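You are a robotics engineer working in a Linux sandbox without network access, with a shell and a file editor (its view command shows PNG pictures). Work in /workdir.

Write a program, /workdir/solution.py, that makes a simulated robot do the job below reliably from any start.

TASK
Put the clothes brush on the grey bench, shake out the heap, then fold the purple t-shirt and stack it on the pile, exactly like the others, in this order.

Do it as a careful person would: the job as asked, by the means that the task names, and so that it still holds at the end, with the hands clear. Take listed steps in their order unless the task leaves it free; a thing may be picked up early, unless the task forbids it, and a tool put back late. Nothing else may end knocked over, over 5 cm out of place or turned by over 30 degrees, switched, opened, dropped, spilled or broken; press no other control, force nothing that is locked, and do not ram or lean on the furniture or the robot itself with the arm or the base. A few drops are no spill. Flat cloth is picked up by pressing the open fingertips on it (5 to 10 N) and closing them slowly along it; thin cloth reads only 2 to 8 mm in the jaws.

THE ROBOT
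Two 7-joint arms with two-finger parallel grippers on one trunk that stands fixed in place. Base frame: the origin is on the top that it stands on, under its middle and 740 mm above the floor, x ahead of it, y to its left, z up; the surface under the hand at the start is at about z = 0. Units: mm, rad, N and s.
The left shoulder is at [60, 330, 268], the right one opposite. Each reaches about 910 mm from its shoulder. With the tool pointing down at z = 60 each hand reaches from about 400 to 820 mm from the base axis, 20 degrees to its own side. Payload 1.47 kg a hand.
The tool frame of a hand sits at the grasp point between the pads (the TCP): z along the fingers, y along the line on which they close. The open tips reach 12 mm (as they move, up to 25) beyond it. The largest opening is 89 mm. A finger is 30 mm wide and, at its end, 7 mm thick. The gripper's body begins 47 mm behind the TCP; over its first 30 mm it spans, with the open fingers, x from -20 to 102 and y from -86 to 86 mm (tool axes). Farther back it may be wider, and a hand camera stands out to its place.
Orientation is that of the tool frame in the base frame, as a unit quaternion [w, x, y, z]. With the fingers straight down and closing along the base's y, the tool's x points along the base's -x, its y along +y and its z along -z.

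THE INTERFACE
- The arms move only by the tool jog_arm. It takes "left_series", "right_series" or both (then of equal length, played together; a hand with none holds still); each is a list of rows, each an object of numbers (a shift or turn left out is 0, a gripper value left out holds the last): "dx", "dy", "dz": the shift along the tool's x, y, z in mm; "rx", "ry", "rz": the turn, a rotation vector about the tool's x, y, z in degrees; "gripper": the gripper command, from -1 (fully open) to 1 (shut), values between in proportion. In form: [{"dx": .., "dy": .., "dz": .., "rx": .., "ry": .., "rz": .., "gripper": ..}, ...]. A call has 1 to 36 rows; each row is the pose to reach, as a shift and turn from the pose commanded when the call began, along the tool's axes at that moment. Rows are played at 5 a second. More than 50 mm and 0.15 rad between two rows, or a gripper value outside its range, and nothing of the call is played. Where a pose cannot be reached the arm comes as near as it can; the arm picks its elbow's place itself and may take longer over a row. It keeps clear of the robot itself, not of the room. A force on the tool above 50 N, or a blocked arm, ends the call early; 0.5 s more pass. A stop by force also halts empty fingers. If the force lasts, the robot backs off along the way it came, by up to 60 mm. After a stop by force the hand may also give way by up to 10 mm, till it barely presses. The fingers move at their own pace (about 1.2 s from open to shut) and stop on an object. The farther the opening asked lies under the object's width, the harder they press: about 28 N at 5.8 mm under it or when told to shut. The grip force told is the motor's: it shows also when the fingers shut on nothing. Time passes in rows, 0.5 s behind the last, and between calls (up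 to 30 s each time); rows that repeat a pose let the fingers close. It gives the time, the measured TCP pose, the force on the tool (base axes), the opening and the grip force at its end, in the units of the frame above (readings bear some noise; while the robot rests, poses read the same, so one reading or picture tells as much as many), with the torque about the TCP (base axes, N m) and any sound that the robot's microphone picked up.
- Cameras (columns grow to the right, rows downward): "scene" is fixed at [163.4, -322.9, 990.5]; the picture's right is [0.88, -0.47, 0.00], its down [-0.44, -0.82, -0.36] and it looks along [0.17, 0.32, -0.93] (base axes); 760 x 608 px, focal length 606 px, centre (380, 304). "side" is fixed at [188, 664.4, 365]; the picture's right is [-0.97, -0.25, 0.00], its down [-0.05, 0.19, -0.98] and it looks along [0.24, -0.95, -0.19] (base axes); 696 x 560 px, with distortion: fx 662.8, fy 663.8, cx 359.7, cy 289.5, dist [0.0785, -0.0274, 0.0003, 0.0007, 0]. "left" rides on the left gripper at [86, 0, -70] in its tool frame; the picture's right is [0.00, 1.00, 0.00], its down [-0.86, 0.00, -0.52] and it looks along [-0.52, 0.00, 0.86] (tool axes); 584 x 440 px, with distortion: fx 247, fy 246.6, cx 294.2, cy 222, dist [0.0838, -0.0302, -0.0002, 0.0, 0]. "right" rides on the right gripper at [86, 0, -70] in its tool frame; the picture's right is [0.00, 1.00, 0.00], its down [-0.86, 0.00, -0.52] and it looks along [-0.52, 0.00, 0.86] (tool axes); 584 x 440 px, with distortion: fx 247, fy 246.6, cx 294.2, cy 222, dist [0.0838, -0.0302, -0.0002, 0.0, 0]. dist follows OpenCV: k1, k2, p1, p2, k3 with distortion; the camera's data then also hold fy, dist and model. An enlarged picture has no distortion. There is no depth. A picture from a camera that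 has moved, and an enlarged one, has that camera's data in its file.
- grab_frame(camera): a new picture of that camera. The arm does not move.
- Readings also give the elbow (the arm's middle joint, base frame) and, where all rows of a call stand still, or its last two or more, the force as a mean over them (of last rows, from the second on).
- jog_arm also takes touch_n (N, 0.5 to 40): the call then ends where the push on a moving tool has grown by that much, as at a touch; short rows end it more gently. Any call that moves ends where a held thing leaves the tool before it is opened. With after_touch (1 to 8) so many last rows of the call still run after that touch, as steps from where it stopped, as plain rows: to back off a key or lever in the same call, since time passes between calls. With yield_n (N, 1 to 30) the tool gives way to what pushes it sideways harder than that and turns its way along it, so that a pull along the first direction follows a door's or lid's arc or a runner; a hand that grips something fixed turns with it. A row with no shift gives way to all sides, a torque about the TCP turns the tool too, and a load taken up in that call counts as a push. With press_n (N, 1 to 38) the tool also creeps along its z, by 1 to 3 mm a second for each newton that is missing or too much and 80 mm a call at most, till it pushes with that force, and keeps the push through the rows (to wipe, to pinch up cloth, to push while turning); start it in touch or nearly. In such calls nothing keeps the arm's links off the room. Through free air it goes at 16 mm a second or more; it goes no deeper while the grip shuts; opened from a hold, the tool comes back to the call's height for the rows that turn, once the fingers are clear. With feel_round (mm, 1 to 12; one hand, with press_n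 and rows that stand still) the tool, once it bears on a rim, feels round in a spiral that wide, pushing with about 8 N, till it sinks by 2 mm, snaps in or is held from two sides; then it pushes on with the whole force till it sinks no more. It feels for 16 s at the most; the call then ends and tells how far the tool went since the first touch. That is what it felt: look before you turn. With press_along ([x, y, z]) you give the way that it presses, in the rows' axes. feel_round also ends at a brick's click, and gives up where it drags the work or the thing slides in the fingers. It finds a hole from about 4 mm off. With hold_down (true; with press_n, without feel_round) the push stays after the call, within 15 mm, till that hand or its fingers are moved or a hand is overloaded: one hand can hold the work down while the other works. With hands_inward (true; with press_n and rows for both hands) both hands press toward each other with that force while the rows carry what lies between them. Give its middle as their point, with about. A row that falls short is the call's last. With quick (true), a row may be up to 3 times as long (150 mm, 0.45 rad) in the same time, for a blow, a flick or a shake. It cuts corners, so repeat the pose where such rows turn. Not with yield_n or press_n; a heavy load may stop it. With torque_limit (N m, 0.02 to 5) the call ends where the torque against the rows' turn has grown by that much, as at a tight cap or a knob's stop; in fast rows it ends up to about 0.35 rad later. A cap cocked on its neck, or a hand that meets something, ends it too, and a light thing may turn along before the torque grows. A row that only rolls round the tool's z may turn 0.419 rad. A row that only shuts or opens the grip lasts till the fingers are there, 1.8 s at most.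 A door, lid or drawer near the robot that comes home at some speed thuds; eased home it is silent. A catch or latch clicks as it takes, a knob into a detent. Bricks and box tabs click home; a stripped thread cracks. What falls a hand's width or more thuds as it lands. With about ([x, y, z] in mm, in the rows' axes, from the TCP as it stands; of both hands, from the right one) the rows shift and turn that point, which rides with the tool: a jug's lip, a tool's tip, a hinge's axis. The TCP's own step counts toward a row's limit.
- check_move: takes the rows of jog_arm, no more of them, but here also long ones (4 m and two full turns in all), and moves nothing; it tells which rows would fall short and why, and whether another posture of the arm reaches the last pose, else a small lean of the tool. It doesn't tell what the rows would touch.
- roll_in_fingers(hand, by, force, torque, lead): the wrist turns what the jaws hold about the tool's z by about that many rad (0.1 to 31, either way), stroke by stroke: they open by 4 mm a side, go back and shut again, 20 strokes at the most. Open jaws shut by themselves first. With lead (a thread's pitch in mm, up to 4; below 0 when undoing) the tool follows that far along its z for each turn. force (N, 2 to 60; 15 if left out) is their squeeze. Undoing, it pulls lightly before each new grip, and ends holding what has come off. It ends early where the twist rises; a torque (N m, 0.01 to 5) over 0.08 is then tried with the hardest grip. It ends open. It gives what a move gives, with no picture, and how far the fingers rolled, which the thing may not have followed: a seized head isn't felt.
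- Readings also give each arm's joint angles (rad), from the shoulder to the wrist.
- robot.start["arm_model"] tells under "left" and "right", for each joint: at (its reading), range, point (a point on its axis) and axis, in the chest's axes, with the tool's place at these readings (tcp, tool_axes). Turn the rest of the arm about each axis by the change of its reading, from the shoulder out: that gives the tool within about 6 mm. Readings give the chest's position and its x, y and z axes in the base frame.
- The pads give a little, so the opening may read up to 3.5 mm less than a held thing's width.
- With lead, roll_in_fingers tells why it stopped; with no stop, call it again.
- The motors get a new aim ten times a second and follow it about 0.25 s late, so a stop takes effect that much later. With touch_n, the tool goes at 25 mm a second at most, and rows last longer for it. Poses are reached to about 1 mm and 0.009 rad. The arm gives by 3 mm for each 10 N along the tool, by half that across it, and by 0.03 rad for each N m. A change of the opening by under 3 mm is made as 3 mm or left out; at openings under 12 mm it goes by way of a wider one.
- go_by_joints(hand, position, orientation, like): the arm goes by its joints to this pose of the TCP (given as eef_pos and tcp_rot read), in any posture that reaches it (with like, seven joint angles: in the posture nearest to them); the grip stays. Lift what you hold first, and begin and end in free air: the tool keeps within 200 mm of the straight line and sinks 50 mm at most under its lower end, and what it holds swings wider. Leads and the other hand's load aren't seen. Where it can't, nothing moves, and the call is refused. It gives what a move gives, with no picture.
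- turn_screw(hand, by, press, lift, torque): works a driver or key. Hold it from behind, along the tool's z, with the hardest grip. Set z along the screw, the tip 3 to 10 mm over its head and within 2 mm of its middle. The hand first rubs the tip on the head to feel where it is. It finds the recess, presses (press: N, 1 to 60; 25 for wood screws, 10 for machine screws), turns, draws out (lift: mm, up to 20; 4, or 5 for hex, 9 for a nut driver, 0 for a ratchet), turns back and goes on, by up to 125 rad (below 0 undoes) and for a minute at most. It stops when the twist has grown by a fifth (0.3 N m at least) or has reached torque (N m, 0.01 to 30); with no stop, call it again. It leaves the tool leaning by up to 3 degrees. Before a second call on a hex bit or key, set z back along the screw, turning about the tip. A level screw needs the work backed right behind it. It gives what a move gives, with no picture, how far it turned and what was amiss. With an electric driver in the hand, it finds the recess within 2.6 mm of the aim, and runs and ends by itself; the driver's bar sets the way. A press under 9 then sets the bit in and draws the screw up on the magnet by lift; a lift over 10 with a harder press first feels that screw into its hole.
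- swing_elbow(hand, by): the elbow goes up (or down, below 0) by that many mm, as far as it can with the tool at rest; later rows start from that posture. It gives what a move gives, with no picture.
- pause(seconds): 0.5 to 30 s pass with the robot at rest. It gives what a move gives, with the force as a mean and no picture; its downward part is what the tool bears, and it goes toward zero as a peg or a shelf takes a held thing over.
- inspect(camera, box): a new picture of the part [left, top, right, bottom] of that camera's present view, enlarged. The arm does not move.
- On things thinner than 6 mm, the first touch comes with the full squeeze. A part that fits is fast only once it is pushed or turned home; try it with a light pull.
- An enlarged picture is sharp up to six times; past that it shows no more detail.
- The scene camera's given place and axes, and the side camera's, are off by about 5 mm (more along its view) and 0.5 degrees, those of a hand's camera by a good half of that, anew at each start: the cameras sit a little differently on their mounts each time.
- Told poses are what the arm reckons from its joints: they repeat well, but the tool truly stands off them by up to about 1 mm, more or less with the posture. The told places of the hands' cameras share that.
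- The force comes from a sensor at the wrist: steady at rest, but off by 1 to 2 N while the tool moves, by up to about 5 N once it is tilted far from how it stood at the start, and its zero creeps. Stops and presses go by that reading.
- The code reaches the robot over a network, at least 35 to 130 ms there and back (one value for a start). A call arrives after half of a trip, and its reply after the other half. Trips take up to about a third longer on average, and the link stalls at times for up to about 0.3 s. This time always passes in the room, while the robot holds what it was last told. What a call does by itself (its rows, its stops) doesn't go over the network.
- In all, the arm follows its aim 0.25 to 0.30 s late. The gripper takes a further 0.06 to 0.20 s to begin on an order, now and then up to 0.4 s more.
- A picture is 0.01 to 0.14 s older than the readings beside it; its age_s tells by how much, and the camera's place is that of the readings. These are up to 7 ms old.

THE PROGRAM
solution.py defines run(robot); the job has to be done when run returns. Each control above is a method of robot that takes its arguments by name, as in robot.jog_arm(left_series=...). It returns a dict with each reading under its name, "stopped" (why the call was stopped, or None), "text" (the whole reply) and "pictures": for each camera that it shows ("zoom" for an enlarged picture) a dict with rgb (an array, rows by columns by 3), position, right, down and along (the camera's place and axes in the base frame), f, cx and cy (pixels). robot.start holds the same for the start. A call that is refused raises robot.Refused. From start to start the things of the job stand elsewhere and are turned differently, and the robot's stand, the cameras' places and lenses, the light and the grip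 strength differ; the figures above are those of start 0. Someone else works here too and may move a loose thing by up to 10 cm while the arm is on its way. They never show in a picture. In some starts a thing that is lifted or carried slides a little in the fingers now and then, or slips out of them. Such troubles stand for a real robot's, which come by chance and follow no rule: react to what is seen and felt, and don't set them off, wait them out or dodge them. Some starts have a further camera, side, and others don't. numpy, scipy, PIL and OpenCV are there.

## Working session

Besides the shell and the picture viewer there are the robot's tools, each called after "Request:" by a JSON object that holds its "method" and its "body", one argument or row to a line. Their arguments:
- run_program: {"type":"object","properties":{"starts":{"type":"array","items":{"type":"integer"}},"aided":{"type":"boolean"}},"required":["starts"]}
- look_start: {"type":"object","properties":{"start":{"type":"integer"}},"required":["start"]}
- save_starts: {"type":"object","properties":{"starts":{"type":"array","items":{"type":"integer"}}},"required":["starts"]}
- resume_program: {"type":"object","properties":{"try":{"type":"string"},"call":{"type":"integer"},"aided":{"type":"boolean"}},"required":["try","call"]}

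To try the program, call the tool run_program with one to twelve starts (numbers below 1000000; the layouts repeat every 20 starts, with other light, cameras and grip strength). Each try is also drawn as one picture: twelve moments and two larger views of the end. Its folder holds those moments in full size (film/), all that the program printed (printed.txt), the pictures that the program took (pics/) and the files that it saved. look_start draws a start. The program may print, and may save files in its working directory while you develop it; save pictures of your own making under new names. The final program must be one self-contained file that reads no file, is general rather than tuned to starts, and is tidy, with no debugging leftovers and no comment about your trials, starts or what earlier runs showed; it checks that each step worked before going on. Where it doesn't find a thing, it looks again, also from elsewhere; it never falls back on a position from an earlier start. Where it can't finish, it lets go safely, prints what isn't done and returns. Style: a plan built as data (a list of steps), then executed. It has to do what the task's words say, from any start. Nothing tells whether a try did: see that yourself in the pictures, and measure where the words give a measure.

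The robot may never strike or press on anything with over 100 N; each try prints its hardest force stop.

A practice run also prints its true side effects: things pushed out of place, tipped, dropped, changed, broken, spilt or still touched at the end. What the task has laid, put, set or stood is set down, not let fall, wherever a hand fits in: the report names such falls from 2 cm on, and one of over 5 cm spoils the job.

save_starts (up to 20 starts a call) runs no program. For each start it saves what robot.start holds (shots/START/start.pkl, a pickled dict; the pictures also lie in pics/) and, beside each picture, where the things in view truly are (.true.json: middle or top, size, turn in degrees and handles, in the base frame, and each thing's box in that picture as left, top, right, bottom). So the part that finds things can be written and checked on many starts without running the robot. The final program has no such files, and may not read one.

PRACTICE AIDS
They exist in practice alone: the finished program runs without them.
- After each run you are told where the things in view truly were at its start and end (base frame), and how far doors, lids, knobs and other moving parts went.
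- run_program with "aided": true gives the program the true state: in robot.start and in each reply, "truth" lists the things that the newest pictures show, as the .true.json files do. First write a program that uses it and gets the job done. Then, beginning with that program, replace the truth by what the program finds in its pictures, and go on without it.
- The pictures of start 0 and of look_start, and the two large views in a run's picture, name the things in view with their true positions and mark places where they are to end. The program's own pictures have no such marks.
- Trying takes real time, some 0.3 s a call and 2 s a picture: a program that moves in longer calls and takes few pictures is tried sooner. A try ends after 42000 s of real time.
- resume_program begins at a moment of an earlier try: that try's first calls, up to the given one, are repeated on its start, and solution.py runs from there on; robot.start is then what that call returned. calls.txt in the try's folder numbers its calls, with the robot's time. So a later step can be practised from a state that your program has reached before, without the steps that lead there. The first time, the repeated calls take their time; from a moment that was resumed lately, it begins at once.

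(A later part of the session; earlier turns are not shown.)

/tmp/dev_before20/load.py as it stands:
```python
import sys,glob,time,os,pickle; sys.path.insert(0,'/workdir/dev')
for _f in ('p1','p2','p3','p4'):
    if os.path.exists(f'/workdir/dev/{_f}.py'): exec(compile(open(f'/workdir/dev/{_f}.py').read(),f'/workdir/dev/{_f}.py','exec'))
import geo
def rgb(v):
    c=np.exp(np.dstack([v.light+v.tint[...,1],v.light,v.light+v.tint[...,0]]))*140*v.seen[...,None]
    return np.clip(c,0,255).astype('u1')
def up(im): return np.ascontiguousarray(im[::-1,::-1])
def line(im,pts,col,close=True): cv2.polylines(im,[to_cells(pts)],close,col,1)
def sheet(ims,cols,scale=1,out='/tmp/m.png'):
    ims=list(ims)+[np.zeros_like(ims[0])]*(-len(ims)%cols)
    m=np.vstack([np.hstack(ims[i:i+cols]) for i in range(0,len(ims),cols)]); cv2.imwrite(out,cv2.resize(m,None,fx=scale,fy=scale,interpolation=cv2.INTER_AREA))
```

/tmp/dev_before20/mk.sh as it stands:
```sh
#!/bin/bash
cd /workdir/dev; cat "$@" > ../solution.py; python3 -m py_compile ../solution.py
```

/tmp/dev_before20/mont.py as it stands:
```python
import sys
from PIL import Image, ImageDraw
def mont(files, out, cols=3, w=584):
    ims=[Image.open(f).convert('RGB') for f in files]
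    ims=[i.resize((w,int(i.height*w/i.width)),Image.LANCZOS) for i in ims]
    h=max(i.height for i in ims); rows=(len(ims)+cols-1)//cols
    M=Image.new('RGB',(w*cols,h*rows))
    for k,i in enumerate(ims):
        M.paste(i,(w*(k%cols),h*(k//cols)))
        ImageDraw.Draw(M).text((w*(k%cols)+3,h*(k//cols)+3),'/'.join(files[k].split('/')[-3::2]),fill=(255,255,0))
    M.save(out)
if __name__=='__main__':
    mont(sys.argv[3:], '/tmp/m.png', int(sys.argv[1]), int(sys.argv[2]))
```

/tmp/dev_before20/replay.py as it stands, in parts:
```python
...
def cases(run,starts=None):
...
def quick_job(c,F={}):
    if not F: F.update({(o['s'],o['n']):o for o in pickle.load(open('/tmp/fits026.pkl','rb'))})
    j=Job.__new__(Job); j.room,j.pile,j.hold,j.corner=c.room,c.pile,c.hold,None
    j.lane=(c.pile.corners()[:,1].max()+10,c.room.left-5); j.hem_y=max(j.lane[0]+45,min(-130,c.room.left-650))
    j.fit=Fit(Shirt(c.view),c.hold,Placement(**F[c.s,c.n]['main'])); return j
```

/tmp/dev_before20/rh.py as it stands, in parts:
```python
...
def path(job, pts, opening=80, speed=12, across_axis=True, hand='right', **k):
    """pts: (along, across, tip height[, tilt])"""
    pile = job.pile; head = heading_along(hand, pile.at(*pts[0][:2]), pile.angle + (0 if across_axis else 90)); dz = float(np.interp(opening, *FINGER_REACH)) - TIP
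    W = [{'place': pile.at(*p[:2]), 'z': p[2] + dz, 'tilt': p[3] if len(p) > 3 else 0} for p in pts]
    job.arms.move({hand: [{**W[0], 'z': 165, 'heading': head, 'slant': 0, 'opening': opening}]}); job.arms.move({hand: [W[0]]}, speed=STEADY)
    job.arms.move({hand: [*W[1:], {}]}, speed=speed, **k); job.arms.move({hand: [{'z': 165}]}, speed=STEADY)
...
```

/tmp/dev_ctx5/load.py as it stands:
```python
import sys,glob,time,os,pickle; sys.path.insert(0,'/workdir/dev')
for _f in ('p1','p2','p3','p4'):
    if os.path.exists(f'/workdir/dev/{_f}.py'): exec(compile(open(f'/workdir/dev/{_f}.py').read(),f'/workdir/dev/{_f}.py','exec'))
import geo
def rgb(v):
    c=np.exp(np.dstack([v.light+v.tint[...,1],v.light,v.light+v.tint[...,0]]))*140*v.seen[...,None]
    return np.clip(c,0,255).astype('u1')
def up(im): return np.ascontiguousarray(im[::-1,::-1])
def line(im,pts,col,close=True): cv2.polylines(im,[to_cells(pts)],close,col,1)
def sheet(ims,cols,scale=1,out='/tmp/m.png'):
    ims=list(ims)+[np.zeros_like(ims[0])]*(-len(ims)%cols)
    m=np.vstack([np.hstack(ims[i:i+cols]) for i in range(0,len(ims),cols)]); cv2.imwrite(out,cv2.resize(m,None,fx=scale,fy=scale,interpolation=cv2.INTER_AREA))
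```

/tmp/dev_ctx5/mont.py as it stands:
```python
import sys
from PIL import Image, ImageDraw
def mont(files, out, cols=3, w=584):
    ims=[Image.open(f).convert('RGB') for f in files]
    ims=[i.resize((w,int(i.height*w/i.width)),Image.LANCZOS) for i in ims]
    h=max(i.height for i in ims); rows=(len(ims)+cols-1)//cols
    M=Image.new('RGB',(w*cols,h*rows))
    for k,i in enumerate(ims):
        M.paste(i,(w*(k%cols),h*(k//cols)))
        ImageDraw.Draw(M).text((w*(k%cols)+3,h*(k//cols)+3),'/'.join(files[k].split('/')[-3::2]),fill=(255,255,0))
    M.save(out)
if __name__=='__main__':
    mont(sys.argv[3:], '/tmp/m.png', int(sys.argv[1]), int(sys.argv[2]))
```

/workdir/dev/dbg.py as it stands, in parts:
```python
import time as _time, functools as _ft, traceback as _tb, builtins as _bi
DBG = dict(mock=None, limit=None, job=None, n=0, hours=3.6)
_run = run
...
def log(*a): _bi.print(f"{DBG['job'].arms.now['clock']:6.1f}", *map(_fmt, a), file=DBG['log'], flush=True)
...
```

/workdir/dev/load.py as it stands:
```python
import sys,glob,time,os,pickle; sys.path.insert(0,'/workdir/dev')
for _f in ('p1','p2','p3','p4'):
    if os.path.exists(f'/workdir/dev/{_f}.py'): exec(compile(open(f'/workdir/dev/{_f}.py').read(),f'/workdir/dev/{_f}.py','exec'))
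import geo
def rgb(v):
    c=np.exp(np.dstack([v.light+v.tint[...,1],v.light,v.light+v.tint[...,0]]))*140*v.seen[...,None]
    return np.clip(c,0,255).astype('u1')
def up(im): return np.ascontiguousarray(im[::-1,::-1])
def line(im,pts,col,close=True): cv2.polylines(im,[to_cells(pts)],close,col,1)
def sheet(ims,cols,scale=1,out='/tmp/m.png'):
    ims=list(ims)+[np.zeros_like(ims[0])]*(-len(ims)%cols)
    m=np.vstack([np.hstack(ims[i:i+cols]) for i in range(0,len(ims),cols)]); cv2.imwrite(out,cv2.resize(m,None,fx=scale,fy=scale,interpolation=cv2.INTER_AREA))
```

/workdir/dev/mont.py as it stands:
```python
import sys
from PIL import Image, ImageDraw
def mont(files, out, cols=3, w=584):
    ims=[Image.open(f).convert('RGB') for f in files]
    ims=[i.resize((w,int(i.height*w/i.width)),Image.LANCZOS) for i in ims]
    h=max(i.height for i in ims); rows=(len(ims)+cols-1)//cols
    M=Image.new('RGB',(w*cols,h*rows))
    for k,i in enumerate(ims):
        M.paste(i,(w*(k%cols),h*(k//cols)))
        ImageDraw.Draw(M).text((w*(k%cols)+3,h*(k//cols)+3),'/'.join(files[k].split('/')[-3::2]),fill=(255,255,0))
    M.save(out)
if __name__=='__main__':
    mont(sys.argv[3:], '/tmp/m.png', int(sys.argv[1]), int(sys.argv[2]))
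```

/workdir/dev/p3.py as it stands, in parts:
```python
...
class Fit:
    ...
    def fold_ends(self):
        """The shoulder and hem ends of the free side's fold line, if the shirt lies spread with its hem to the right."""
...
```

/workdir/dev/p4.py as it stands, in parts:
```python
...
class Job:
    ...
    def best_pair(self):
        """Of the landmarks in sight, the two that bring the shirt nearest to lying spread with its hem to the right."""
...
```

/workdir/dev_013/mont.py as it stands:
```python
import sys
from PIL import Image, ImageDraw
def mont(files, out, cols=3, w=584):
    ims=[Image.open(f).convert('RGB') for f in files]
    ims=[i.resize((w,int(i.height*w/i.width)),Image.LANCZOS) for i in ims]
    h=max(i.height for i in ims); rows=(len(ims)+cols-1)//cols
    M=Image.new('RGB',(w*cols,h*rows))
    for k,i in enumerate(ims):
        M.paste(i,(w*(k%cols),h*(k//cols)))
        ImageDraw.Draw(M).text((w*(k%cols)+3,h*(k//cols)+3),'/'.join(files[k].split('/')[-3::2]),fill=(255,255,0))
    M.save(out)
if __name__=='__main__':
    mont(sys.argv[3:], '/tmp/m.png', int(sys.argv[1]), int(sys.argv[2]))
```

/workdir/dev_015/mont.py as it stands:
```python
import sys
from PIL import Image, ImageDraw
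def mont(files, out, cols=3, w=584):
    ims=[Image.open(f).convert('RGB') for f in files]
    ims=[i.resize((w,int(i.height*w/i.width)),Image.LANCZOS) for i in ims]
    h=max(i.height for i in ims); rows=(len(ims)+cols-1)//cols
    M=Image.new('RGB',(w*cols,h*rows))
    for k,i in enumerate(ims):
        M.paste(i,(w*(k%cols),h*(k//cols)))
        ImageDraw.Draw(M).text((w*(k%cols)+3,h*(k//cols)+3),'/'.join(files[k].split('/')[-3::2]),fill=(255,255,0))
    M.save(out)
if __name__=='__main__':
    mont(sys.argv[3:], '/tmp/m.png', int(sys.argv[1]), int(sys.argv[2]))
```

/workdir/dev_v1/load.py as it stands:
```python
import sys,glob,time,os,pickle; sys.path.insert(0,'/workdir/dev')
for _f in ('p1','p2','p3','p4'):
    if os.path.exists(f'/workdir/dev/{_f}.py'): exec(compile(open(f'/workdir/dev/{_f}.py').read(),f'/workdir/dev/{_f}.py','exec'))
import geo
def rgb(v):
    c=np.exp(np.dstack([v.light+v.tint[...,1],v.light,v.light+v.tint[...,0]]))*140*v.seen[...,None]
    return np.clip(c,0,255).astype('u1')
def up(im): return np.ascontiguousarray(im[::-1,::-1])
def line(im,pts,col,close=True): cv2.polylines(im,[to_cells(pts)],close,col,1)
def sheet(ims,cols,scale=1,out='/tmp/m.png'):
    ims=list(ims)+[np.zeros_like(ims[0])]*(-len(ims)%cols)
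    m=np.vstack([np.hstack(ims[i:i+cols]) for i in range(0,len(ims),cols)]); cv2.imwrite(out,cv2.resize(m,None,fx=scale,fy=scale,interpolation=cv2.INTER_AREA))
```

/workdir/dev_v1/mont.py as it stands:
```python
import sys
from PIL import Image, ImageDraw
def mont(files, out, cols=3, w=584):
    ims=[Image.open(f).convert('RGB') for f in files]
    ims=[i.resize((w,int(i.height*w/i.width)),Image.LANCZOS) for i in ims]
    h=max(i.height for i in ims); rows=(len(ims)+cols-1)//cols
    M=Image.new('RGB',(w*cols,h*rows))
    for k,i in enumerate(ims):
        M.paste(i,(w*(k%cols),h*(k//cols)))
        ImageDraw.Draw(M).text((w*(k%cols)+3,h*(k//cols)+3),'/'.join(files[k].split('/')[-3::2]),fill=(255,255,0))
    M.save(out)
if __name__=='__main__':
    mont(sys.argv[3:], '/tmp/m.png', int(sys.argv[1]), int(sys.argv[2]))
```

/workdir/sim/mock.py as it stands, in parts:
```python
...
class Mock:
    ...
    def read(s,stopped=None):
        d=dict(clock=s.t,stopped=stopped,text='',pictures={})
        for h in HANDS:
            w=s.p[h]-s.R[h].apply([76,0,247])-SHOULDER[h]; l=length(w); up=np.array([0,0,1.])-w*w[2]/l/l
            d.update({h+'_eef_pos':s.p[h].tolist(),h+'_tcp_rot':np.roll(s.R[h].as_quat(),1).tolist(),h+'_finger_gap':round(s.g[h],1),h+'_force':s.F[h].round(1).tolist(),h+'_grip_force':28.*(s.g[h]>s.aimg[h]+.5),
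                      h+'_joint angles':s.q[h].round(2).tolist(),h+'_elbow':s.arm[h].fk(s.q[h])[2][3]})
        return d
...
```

View /tmp/m.png

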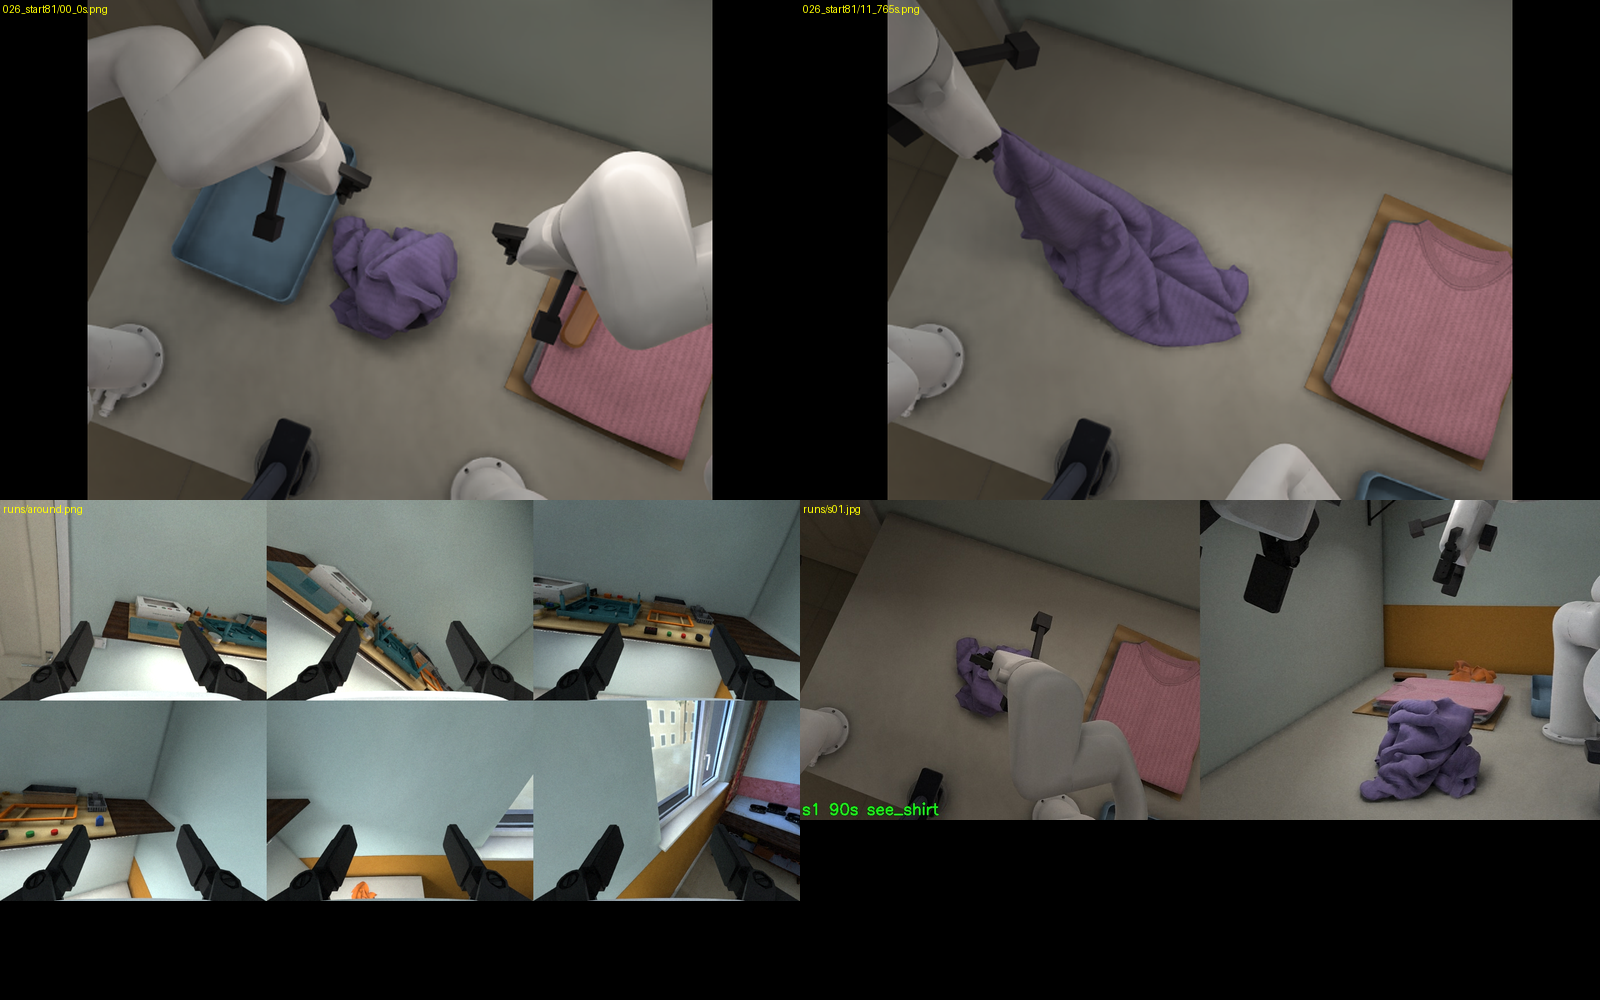

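```bash
cd /workdir; sed -i 's/hours=3.6/hours=4.5/' dev/dbg.py; bash dev/mk.sh p1.py p2.py p3.py p4.py dbg.py; python3 -m pyflakes solution.py 2>/dev/null | head; python3 -c "
import ast;ast.parse(open('solution.py').read());print('ok')"; grep -n "on_pile\|SLEEVE_GRIPS\|HEM_GRIPS\|check_strip\|self.draw" solution.py; mkdir -p dev_031 && cp dev/p?.py dev/dbg.py dev_031/; cat sim/par.sh; df -h /workdir | tail -1
```

```text
ok
#!/bin/bash
# par.sh "opts" starts...
cd /workdir; o=$1; shift; echo "$@" | tr ' ' '\n' | xargs -P2 -I{} sh -c "python3 sim/mock.py {} $o > /tmp/mk_{}.out 2>&1"; for s in "$@"; do cat /tmp/mk_$s.out; done
/dev/vda        252G  3.6G   78G   5% /
```

```bash
cd /workdir; time timeout 560 sim/par.sh "lim=400" 8 10 | cut -c1-700; grep -h '!!!\|=====' /tmp/mk/8/log.txt /tmp/mk/10/log.txt | cut -c1-160; grep -c Traceback /tmp/mk/8/log.txt /tmp/mk/10/log.txt
```

```text
8 [] FAIL edges [60, 459, 162, 719] neck [209.0, 816.0] z 1..50 tray 229 awake 400s t 742 pics 83 swings 62 276s {'ARM-low L@shake out': (-20, 685)}
    could not fold the first side: the shirt does not lie spread
    could not fold the first side: the shirt does not lie spread
    could not spread the shirt: no corners of the shirt can be made out that would bring its hem to the right
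    could not spread the shirt: no corners of the shirt can be made out that would bring its hem to the right
    could not spread the shirt: no corners of the shirt can be made out that would bring its hem to the right
    could not spread the shirt: no corners of the shirt can be made out that would bring its hem to the right
    could not spread the shirt: no corners of the shirt can be made out that would bring its hem to the right
    limit
10 [] FAIL edges [-162, 418, -60, 746] neck [-225.0, 837.0] z 1..49 tray 976 awake 404s t 855 pics 59 swings 94 279s {'ARM-low L@shake out': (-41, 474), 'ARM-low R@spread th': (-73, 482)}
    could not spread the shirt: no corners of the shirt can be made out that would bring its hem to the right
    could not spread the shirt: no corners of the shirt can be made out that would bring its hem to the right
    could not fold the first side: the shirt does not lie spread
    could not spread the shirt: no corners of the shirt can be made out that would bring its hem to the right
    could not spread the shirt: no corners of the shirt can be made out that would bring its hem to the right
    could not spread the shirt: no corners of the shirt can be made out that would bring its hem to the right
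    could not spread the shirt: no corners of the shirt can be made out that would bring its hem to the right
    limit
   1.0 ===== look over the bench real 0 min
   8.9 ===== put the brush on the bench real 0 min
  32.3 ===== make room real 0 min
  64.2 ===== shake out the heap real 0 min
 163.7 ===== spread the shirt real 1 min
 206.4 ===== fold the first side real 1 min
 268.2 !!!!! fold the first side Trouble('the shirt does not lie spread') 
 278.5 ===== spread the shirt real 1 min
 319.9 ===== fold the first side real 2 min
 349.7 !!!!! fold the first side Trouble('the shirt does not lie spread') 
 360.9 ===== spread the shirt real 2 min
 368.0 !!!!! spread the shirt Trouble('no corners of the shirt can be made out that would bring its hem to the right') 
 376.4 ===== shake out the heap real 2 min
 426.0 ===== spread the shirt real 2 min
 464.6 !!!!! spread the shirt Trouble('no corners of the shirt can be made out that would bring its hem to the right') 
 475.8 ===== shake out the heap real 3 min
 536.3 ===== spread the shirt real 3 min
 550.1 !!!!! spread the shirt Trouble('no corners of the shirt can be made out that would bring its hem to the right') 
 560.2 ===== shake out the heap real 3 min
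 612.3 ===== spread the shirt real 3 min
 623.2 !!!!! spread the shirt Trouble('no corners of the shirt can be made out that would bring its hem to the right') 
 634.2 ===== shake out the heap real 3 min
 686.5 ===== spread the shirt real 4 min
 738.0 !!!!! spread the shirt Trouble('no corners of the shirt can be made out that would bring its hem to the right') 
   1.0 ===== look over the bench real 0 min
   8.9 ===== put the brush on the bench real 0 min
  33.4 ===== make room real 0 min
  76.4 ===== shake out the heap real 0 min
 182.5 ===== spread the shirt real 1 min
 185.0 !!!!! spread the shirt Trouble('no corners of the shirt can be made out that would bring its hem to the right') 
 197.3 ===== shake out the heap real 1 min
 254.2 ===== spread the shirt real 1 min
 256.4 !!!!! spread the shirt Trouble('no corners of the shirt can be made out that would bring its hem to the right') 
 264.8 ===== shake out the heap real 1 min
 324.3 ===== spread the shirt real 2 min
 367.8 ===== fold the first side real 2 min
 400.9 !!!!! fold the first side Trouble('the shirt does not lie spread') 
 410.5 ===== spread the shirt real 2 min
 417.3 !!!!! spread the shirt Trouble('no corners of the shirt can be made out that would bring its hem to the right') 
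 424.9 ===== shake out the heap real 2 min
 474.5 ===== spread the shirt real 2 min
 513.5 !!!!! spread the shirt Trouble('no corners of the shirt can be made out that would bring its hem to the right') 
 524.7 ===== shake out the heap real 3 min
 628.6 ===== spread the shirt real 3 min
 676.3 !!!!! spread the shirt Trouble('no corners of the shirt can be made out that would bring its hem to the right') 
 686.7 ===== shake out the heap real 4 min
 737.7 ===== spread the shirt real 4 min
 751.4 !!!!! spread the shirt Trouble('no corners of the shirt can be made out that would bring its hem to the right') 
 762.6 ===== shake out the heap real 4 min
 821.0 ===== spread the shirt real 4 min
/tmp/mk/8/log.txt:0
/tmp/mk/10/log.txt:0
real	4m39.778s
user	8m28.927s
sys	0m1.534s
```

```bash
cd /workdir; grep -h 'FIT' /tmp/mk/8/log.txt /tmp/mk/10/log.txt | cut -c1-170; python3 dev/mont.py 4 450 $(for s in 8 10; do for n in $(grep ' FIT ' /tmp/mk/$s/log.txt | awk '{printf "%02d ", $3}' | cut -d' ' -f1-8); do echo /tmp/mk/$s/d$n.png; done; done)
```

```text
 166.3 FIT 7 935.1 held [[90.2, -220.3], [637.8, 173.4]] up False ends None ((hem, 1), (hem, -1), (shoulder, 1), (shoulder, -1), (sleeve, 1))
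 206.4 FIT 10 399.4 held [[167.3, -232.0], [645.0, -143.7]] up False ends [[585.0, 550.0], [533.5, -3.2]] ((hem, 1), (hem, -1), (shoulder, 1), (shoulder, -1), (sleeve, -1
 236.0 FIT 13 888.1 held [[53.3, -131.4], [631.6, -124.4]] up True ends [[525.0, 570.0], [516.9, 0.1]] ((hem, 1), (shoulder, 1), (shoulder, -1))
 268.2 FIT 16 659.8 held [[54.3, -137.5], [632.5, -118.7]] up False ends None ((hem, 1), (shoulder, 1), (shoulder, -1))
 285.6 FIT 19 596.9 held [[60.0, -139.7], [637.8, -111.8]] up False ends None ((hem, 1), (shoulder, 1), (shoulder, -1))
 319.9 FIT 22 60.5 held [[149.4, -172.9], [671.2, -111.0]] up True ends [[570.0, 565.0], [502.7, 25.8]] ((hem, 1))
 349.7 FIT 25 428.1 held [[61.2, -98.0], [626.9, -78.0]] up False ends None ((shoulder, -1), (sleeve, 1))
 368.0 FIT 28 420.6 held [[58.0, -89.2], [624.1, -82.7]] up False ends None ((shoulder, -1), (sleeve, 1))
 428.4 FIT 31 885.0 held [[190.4, 323.7], [623.9, -165.2]] up False ends None ((hem, -1), (shoulder, 1), (shoulder, -1), (sleeve, 1))
 464.6 FIT 34 353.0 held [[258.0, 204.7], [269.7, -283.0]] up False ends None ()
 550.1 FIT 41 433.3 held [[408.3, 221.8], [185.1, -357.0]] up False ends None ((hem, 1), (hem, -1), (shoulder, -1), (sleeve, -1))
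 623.2 FIT 46 490.2 held [[538.0, 182.3], [127.9, -233.9]] up False ends None ((shoulder, 1), (shoulder, -1), (sleeve, -1))
 700.1 FIT 51 347.2 held [[115.7, -198.3], [561.9, 207.7]] up False ends None ((hem, 1), (shoulder, 1), (shoulder, -1))
 738.0 FIT 54 -17.4 held [[373.0, -222.6], [533.0, 222.9]] up False ends None ()
 185.0 FIT 7 -155.4 held [[537.5, 10.7], [3.6, 0.5]] up False ends None ((sleeve, 1), (sleeve, -1))
 256.4 FIT 10 747.4 held [[639.2, -186.9], [38.8, 71.5]] up False ends None ((hem, 1), (hem, -1), (shoulder, 1), (sleeve, 1), (sleeve, -1))
 326.9 FIT 13 632.4 held [[163.1, 328.7], [631.0, -152.1]] up True ends None ((hem, -1), (shoulder, 1), (shoulder, -1), (sleeve, 1))
 367.8 FIT 15 49.8 held [[32.4, -137.5], [505.6, -148.1]] up True ends [[495.0, 395.0], [501.6, -143.5]] ((hem, 1), (shoulder, 1), (shoulder, -1))
 400.9 FIT 17 166.5 held [[77.3, -184.8], [616.6, -49.1]] up False ends None ((shoulder, 1), (shoulder, -1))
 417.3 FIT 19 198.9 held [[66.1, -172.8], [611.1, -62.2]] up False ends None ((shoulder, 1), (shoulder, -1))
 477.2 FIT 22 315.0 held [[94.4, -45.5], [575.5, 229.1]] up False ends None ((hem, 1), (hem, -1), (shoulder, 1))
 513.5 FIT 24 -602.5 held [[300.4, 190.2], [661.4, -116.0]] up False ends None ((hem, 1))
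 633.9 FIT 31 903.4 held [[179.8, -286.1], [580.7, 185.3]] up False ends None ((hem, 1), (shoulder, 1), (shoulder, -1), (sleeve, 1), (sleeve, -1))
 676.3 FIT 33 240.6 held [[30.8, -148.8], [502.6, -186.5]] up True ends None ((shoulder, 1), (shoulder, -1))
 751.4 FIT 38 466.1 held [[96.1, 157.1], [597.2, -27.4]] up True ends None ((shoulder, 1), (shoulder, -1), (sleeve, -1))
 825.4 FIT 41 657.7 held [[135.7, 284.2], [641.8, -162.4]] up False ends None ((hem, -1), (shoulder, 1), (shoulder, -1), (sleeve, 1))
```

View /tmp/m.png

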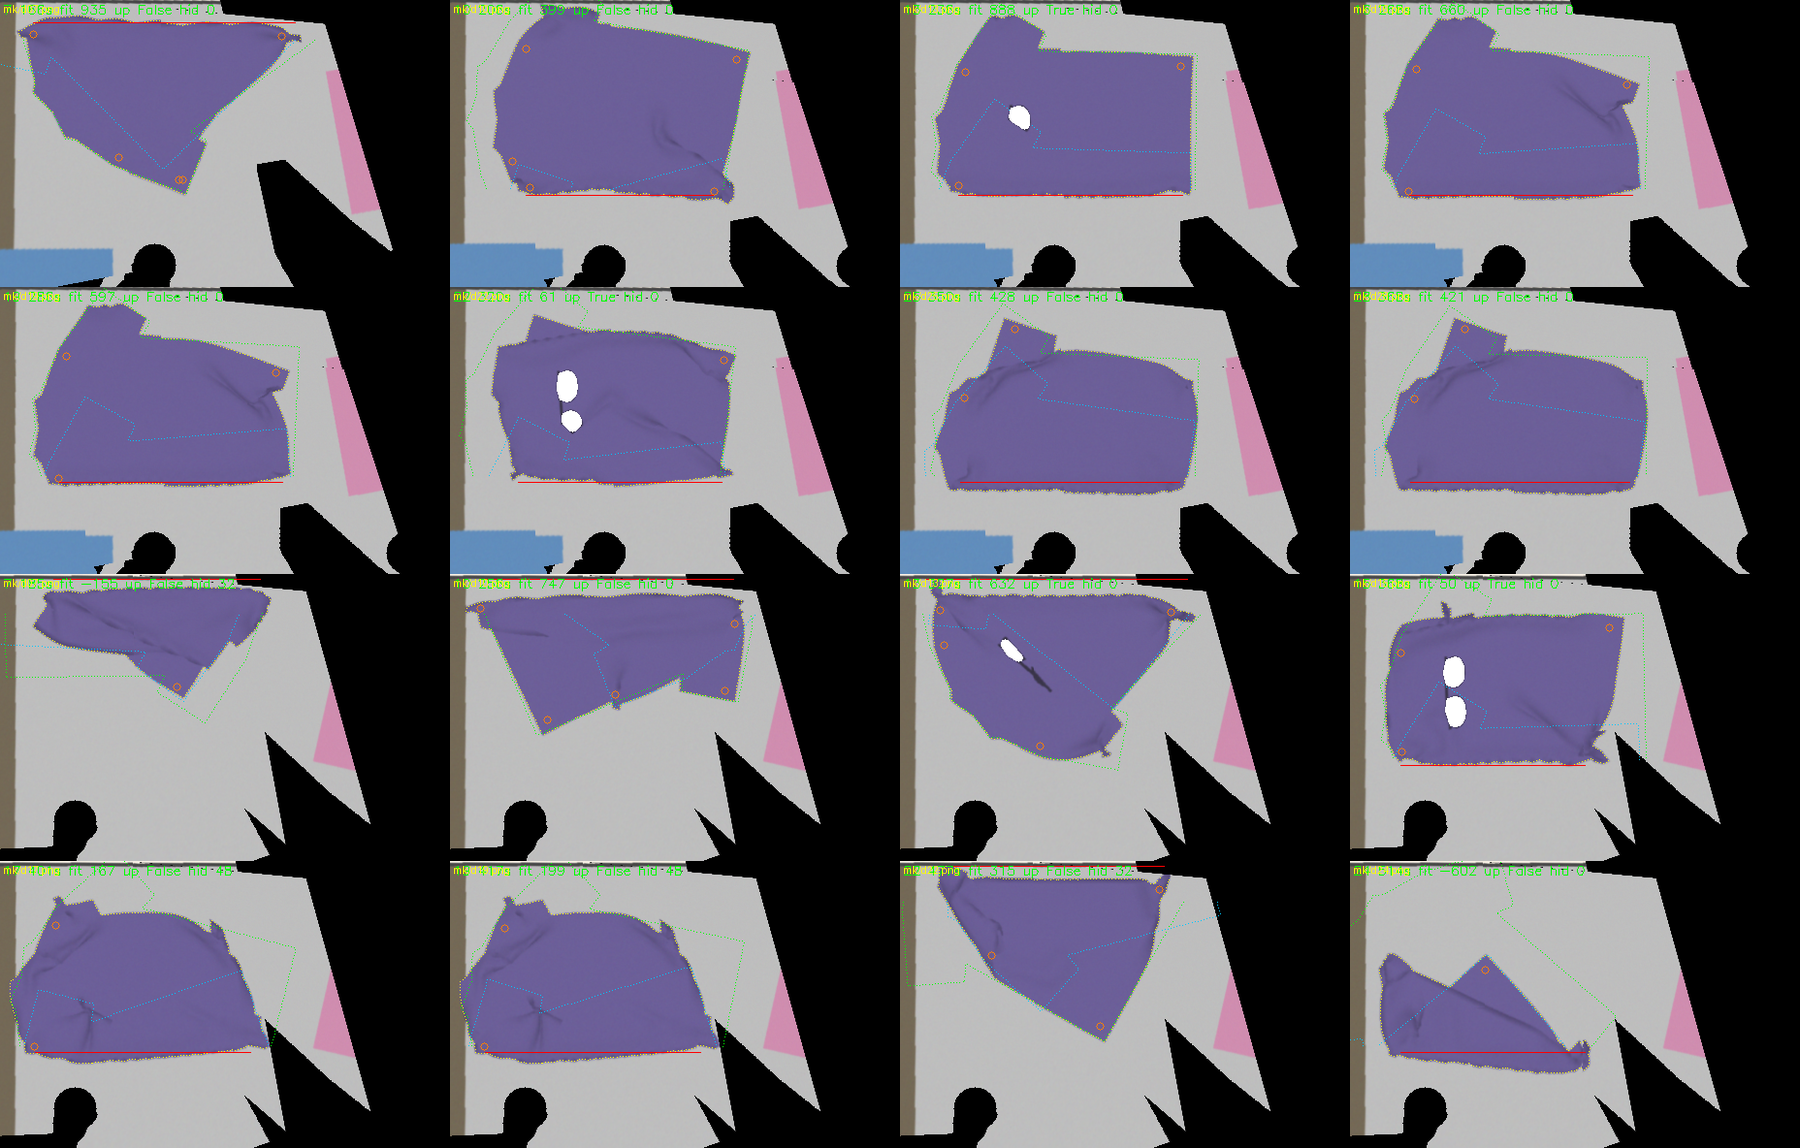

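```bash
cd /workdir; cat > /tmp/c6.py <<'EOF'
import sys; sys.path.insert(0,'/workdir/dev')
from replay import *
for c in cases('026'):
    if 'spread' not in c.step: continue
    j=quick_job(c); t=time.time(); e=j.fit.fold_ends(); dt=time.time()-t
    L=open(f'/workdir/runs/026_start{c.s}/log.txt').read().split(f' FIT {c.n} ')[1].split('\n')[:4]; old='spread' if 'ends None' not in L[0] else 'pair' if any('< best_pair' in l for l in L) else 'none'
    if e is not None: new='spread'
    else:
        try: j.best_pair(); new='pair'
        except Trouble: new='none'
    if old!=new: print(c.s,c.n,old,new,round(dt,2))
EOF
python3 /tmp/c6.py
```

```text
89 44 none pair 0.0
95 28 spread pair 0.02
```

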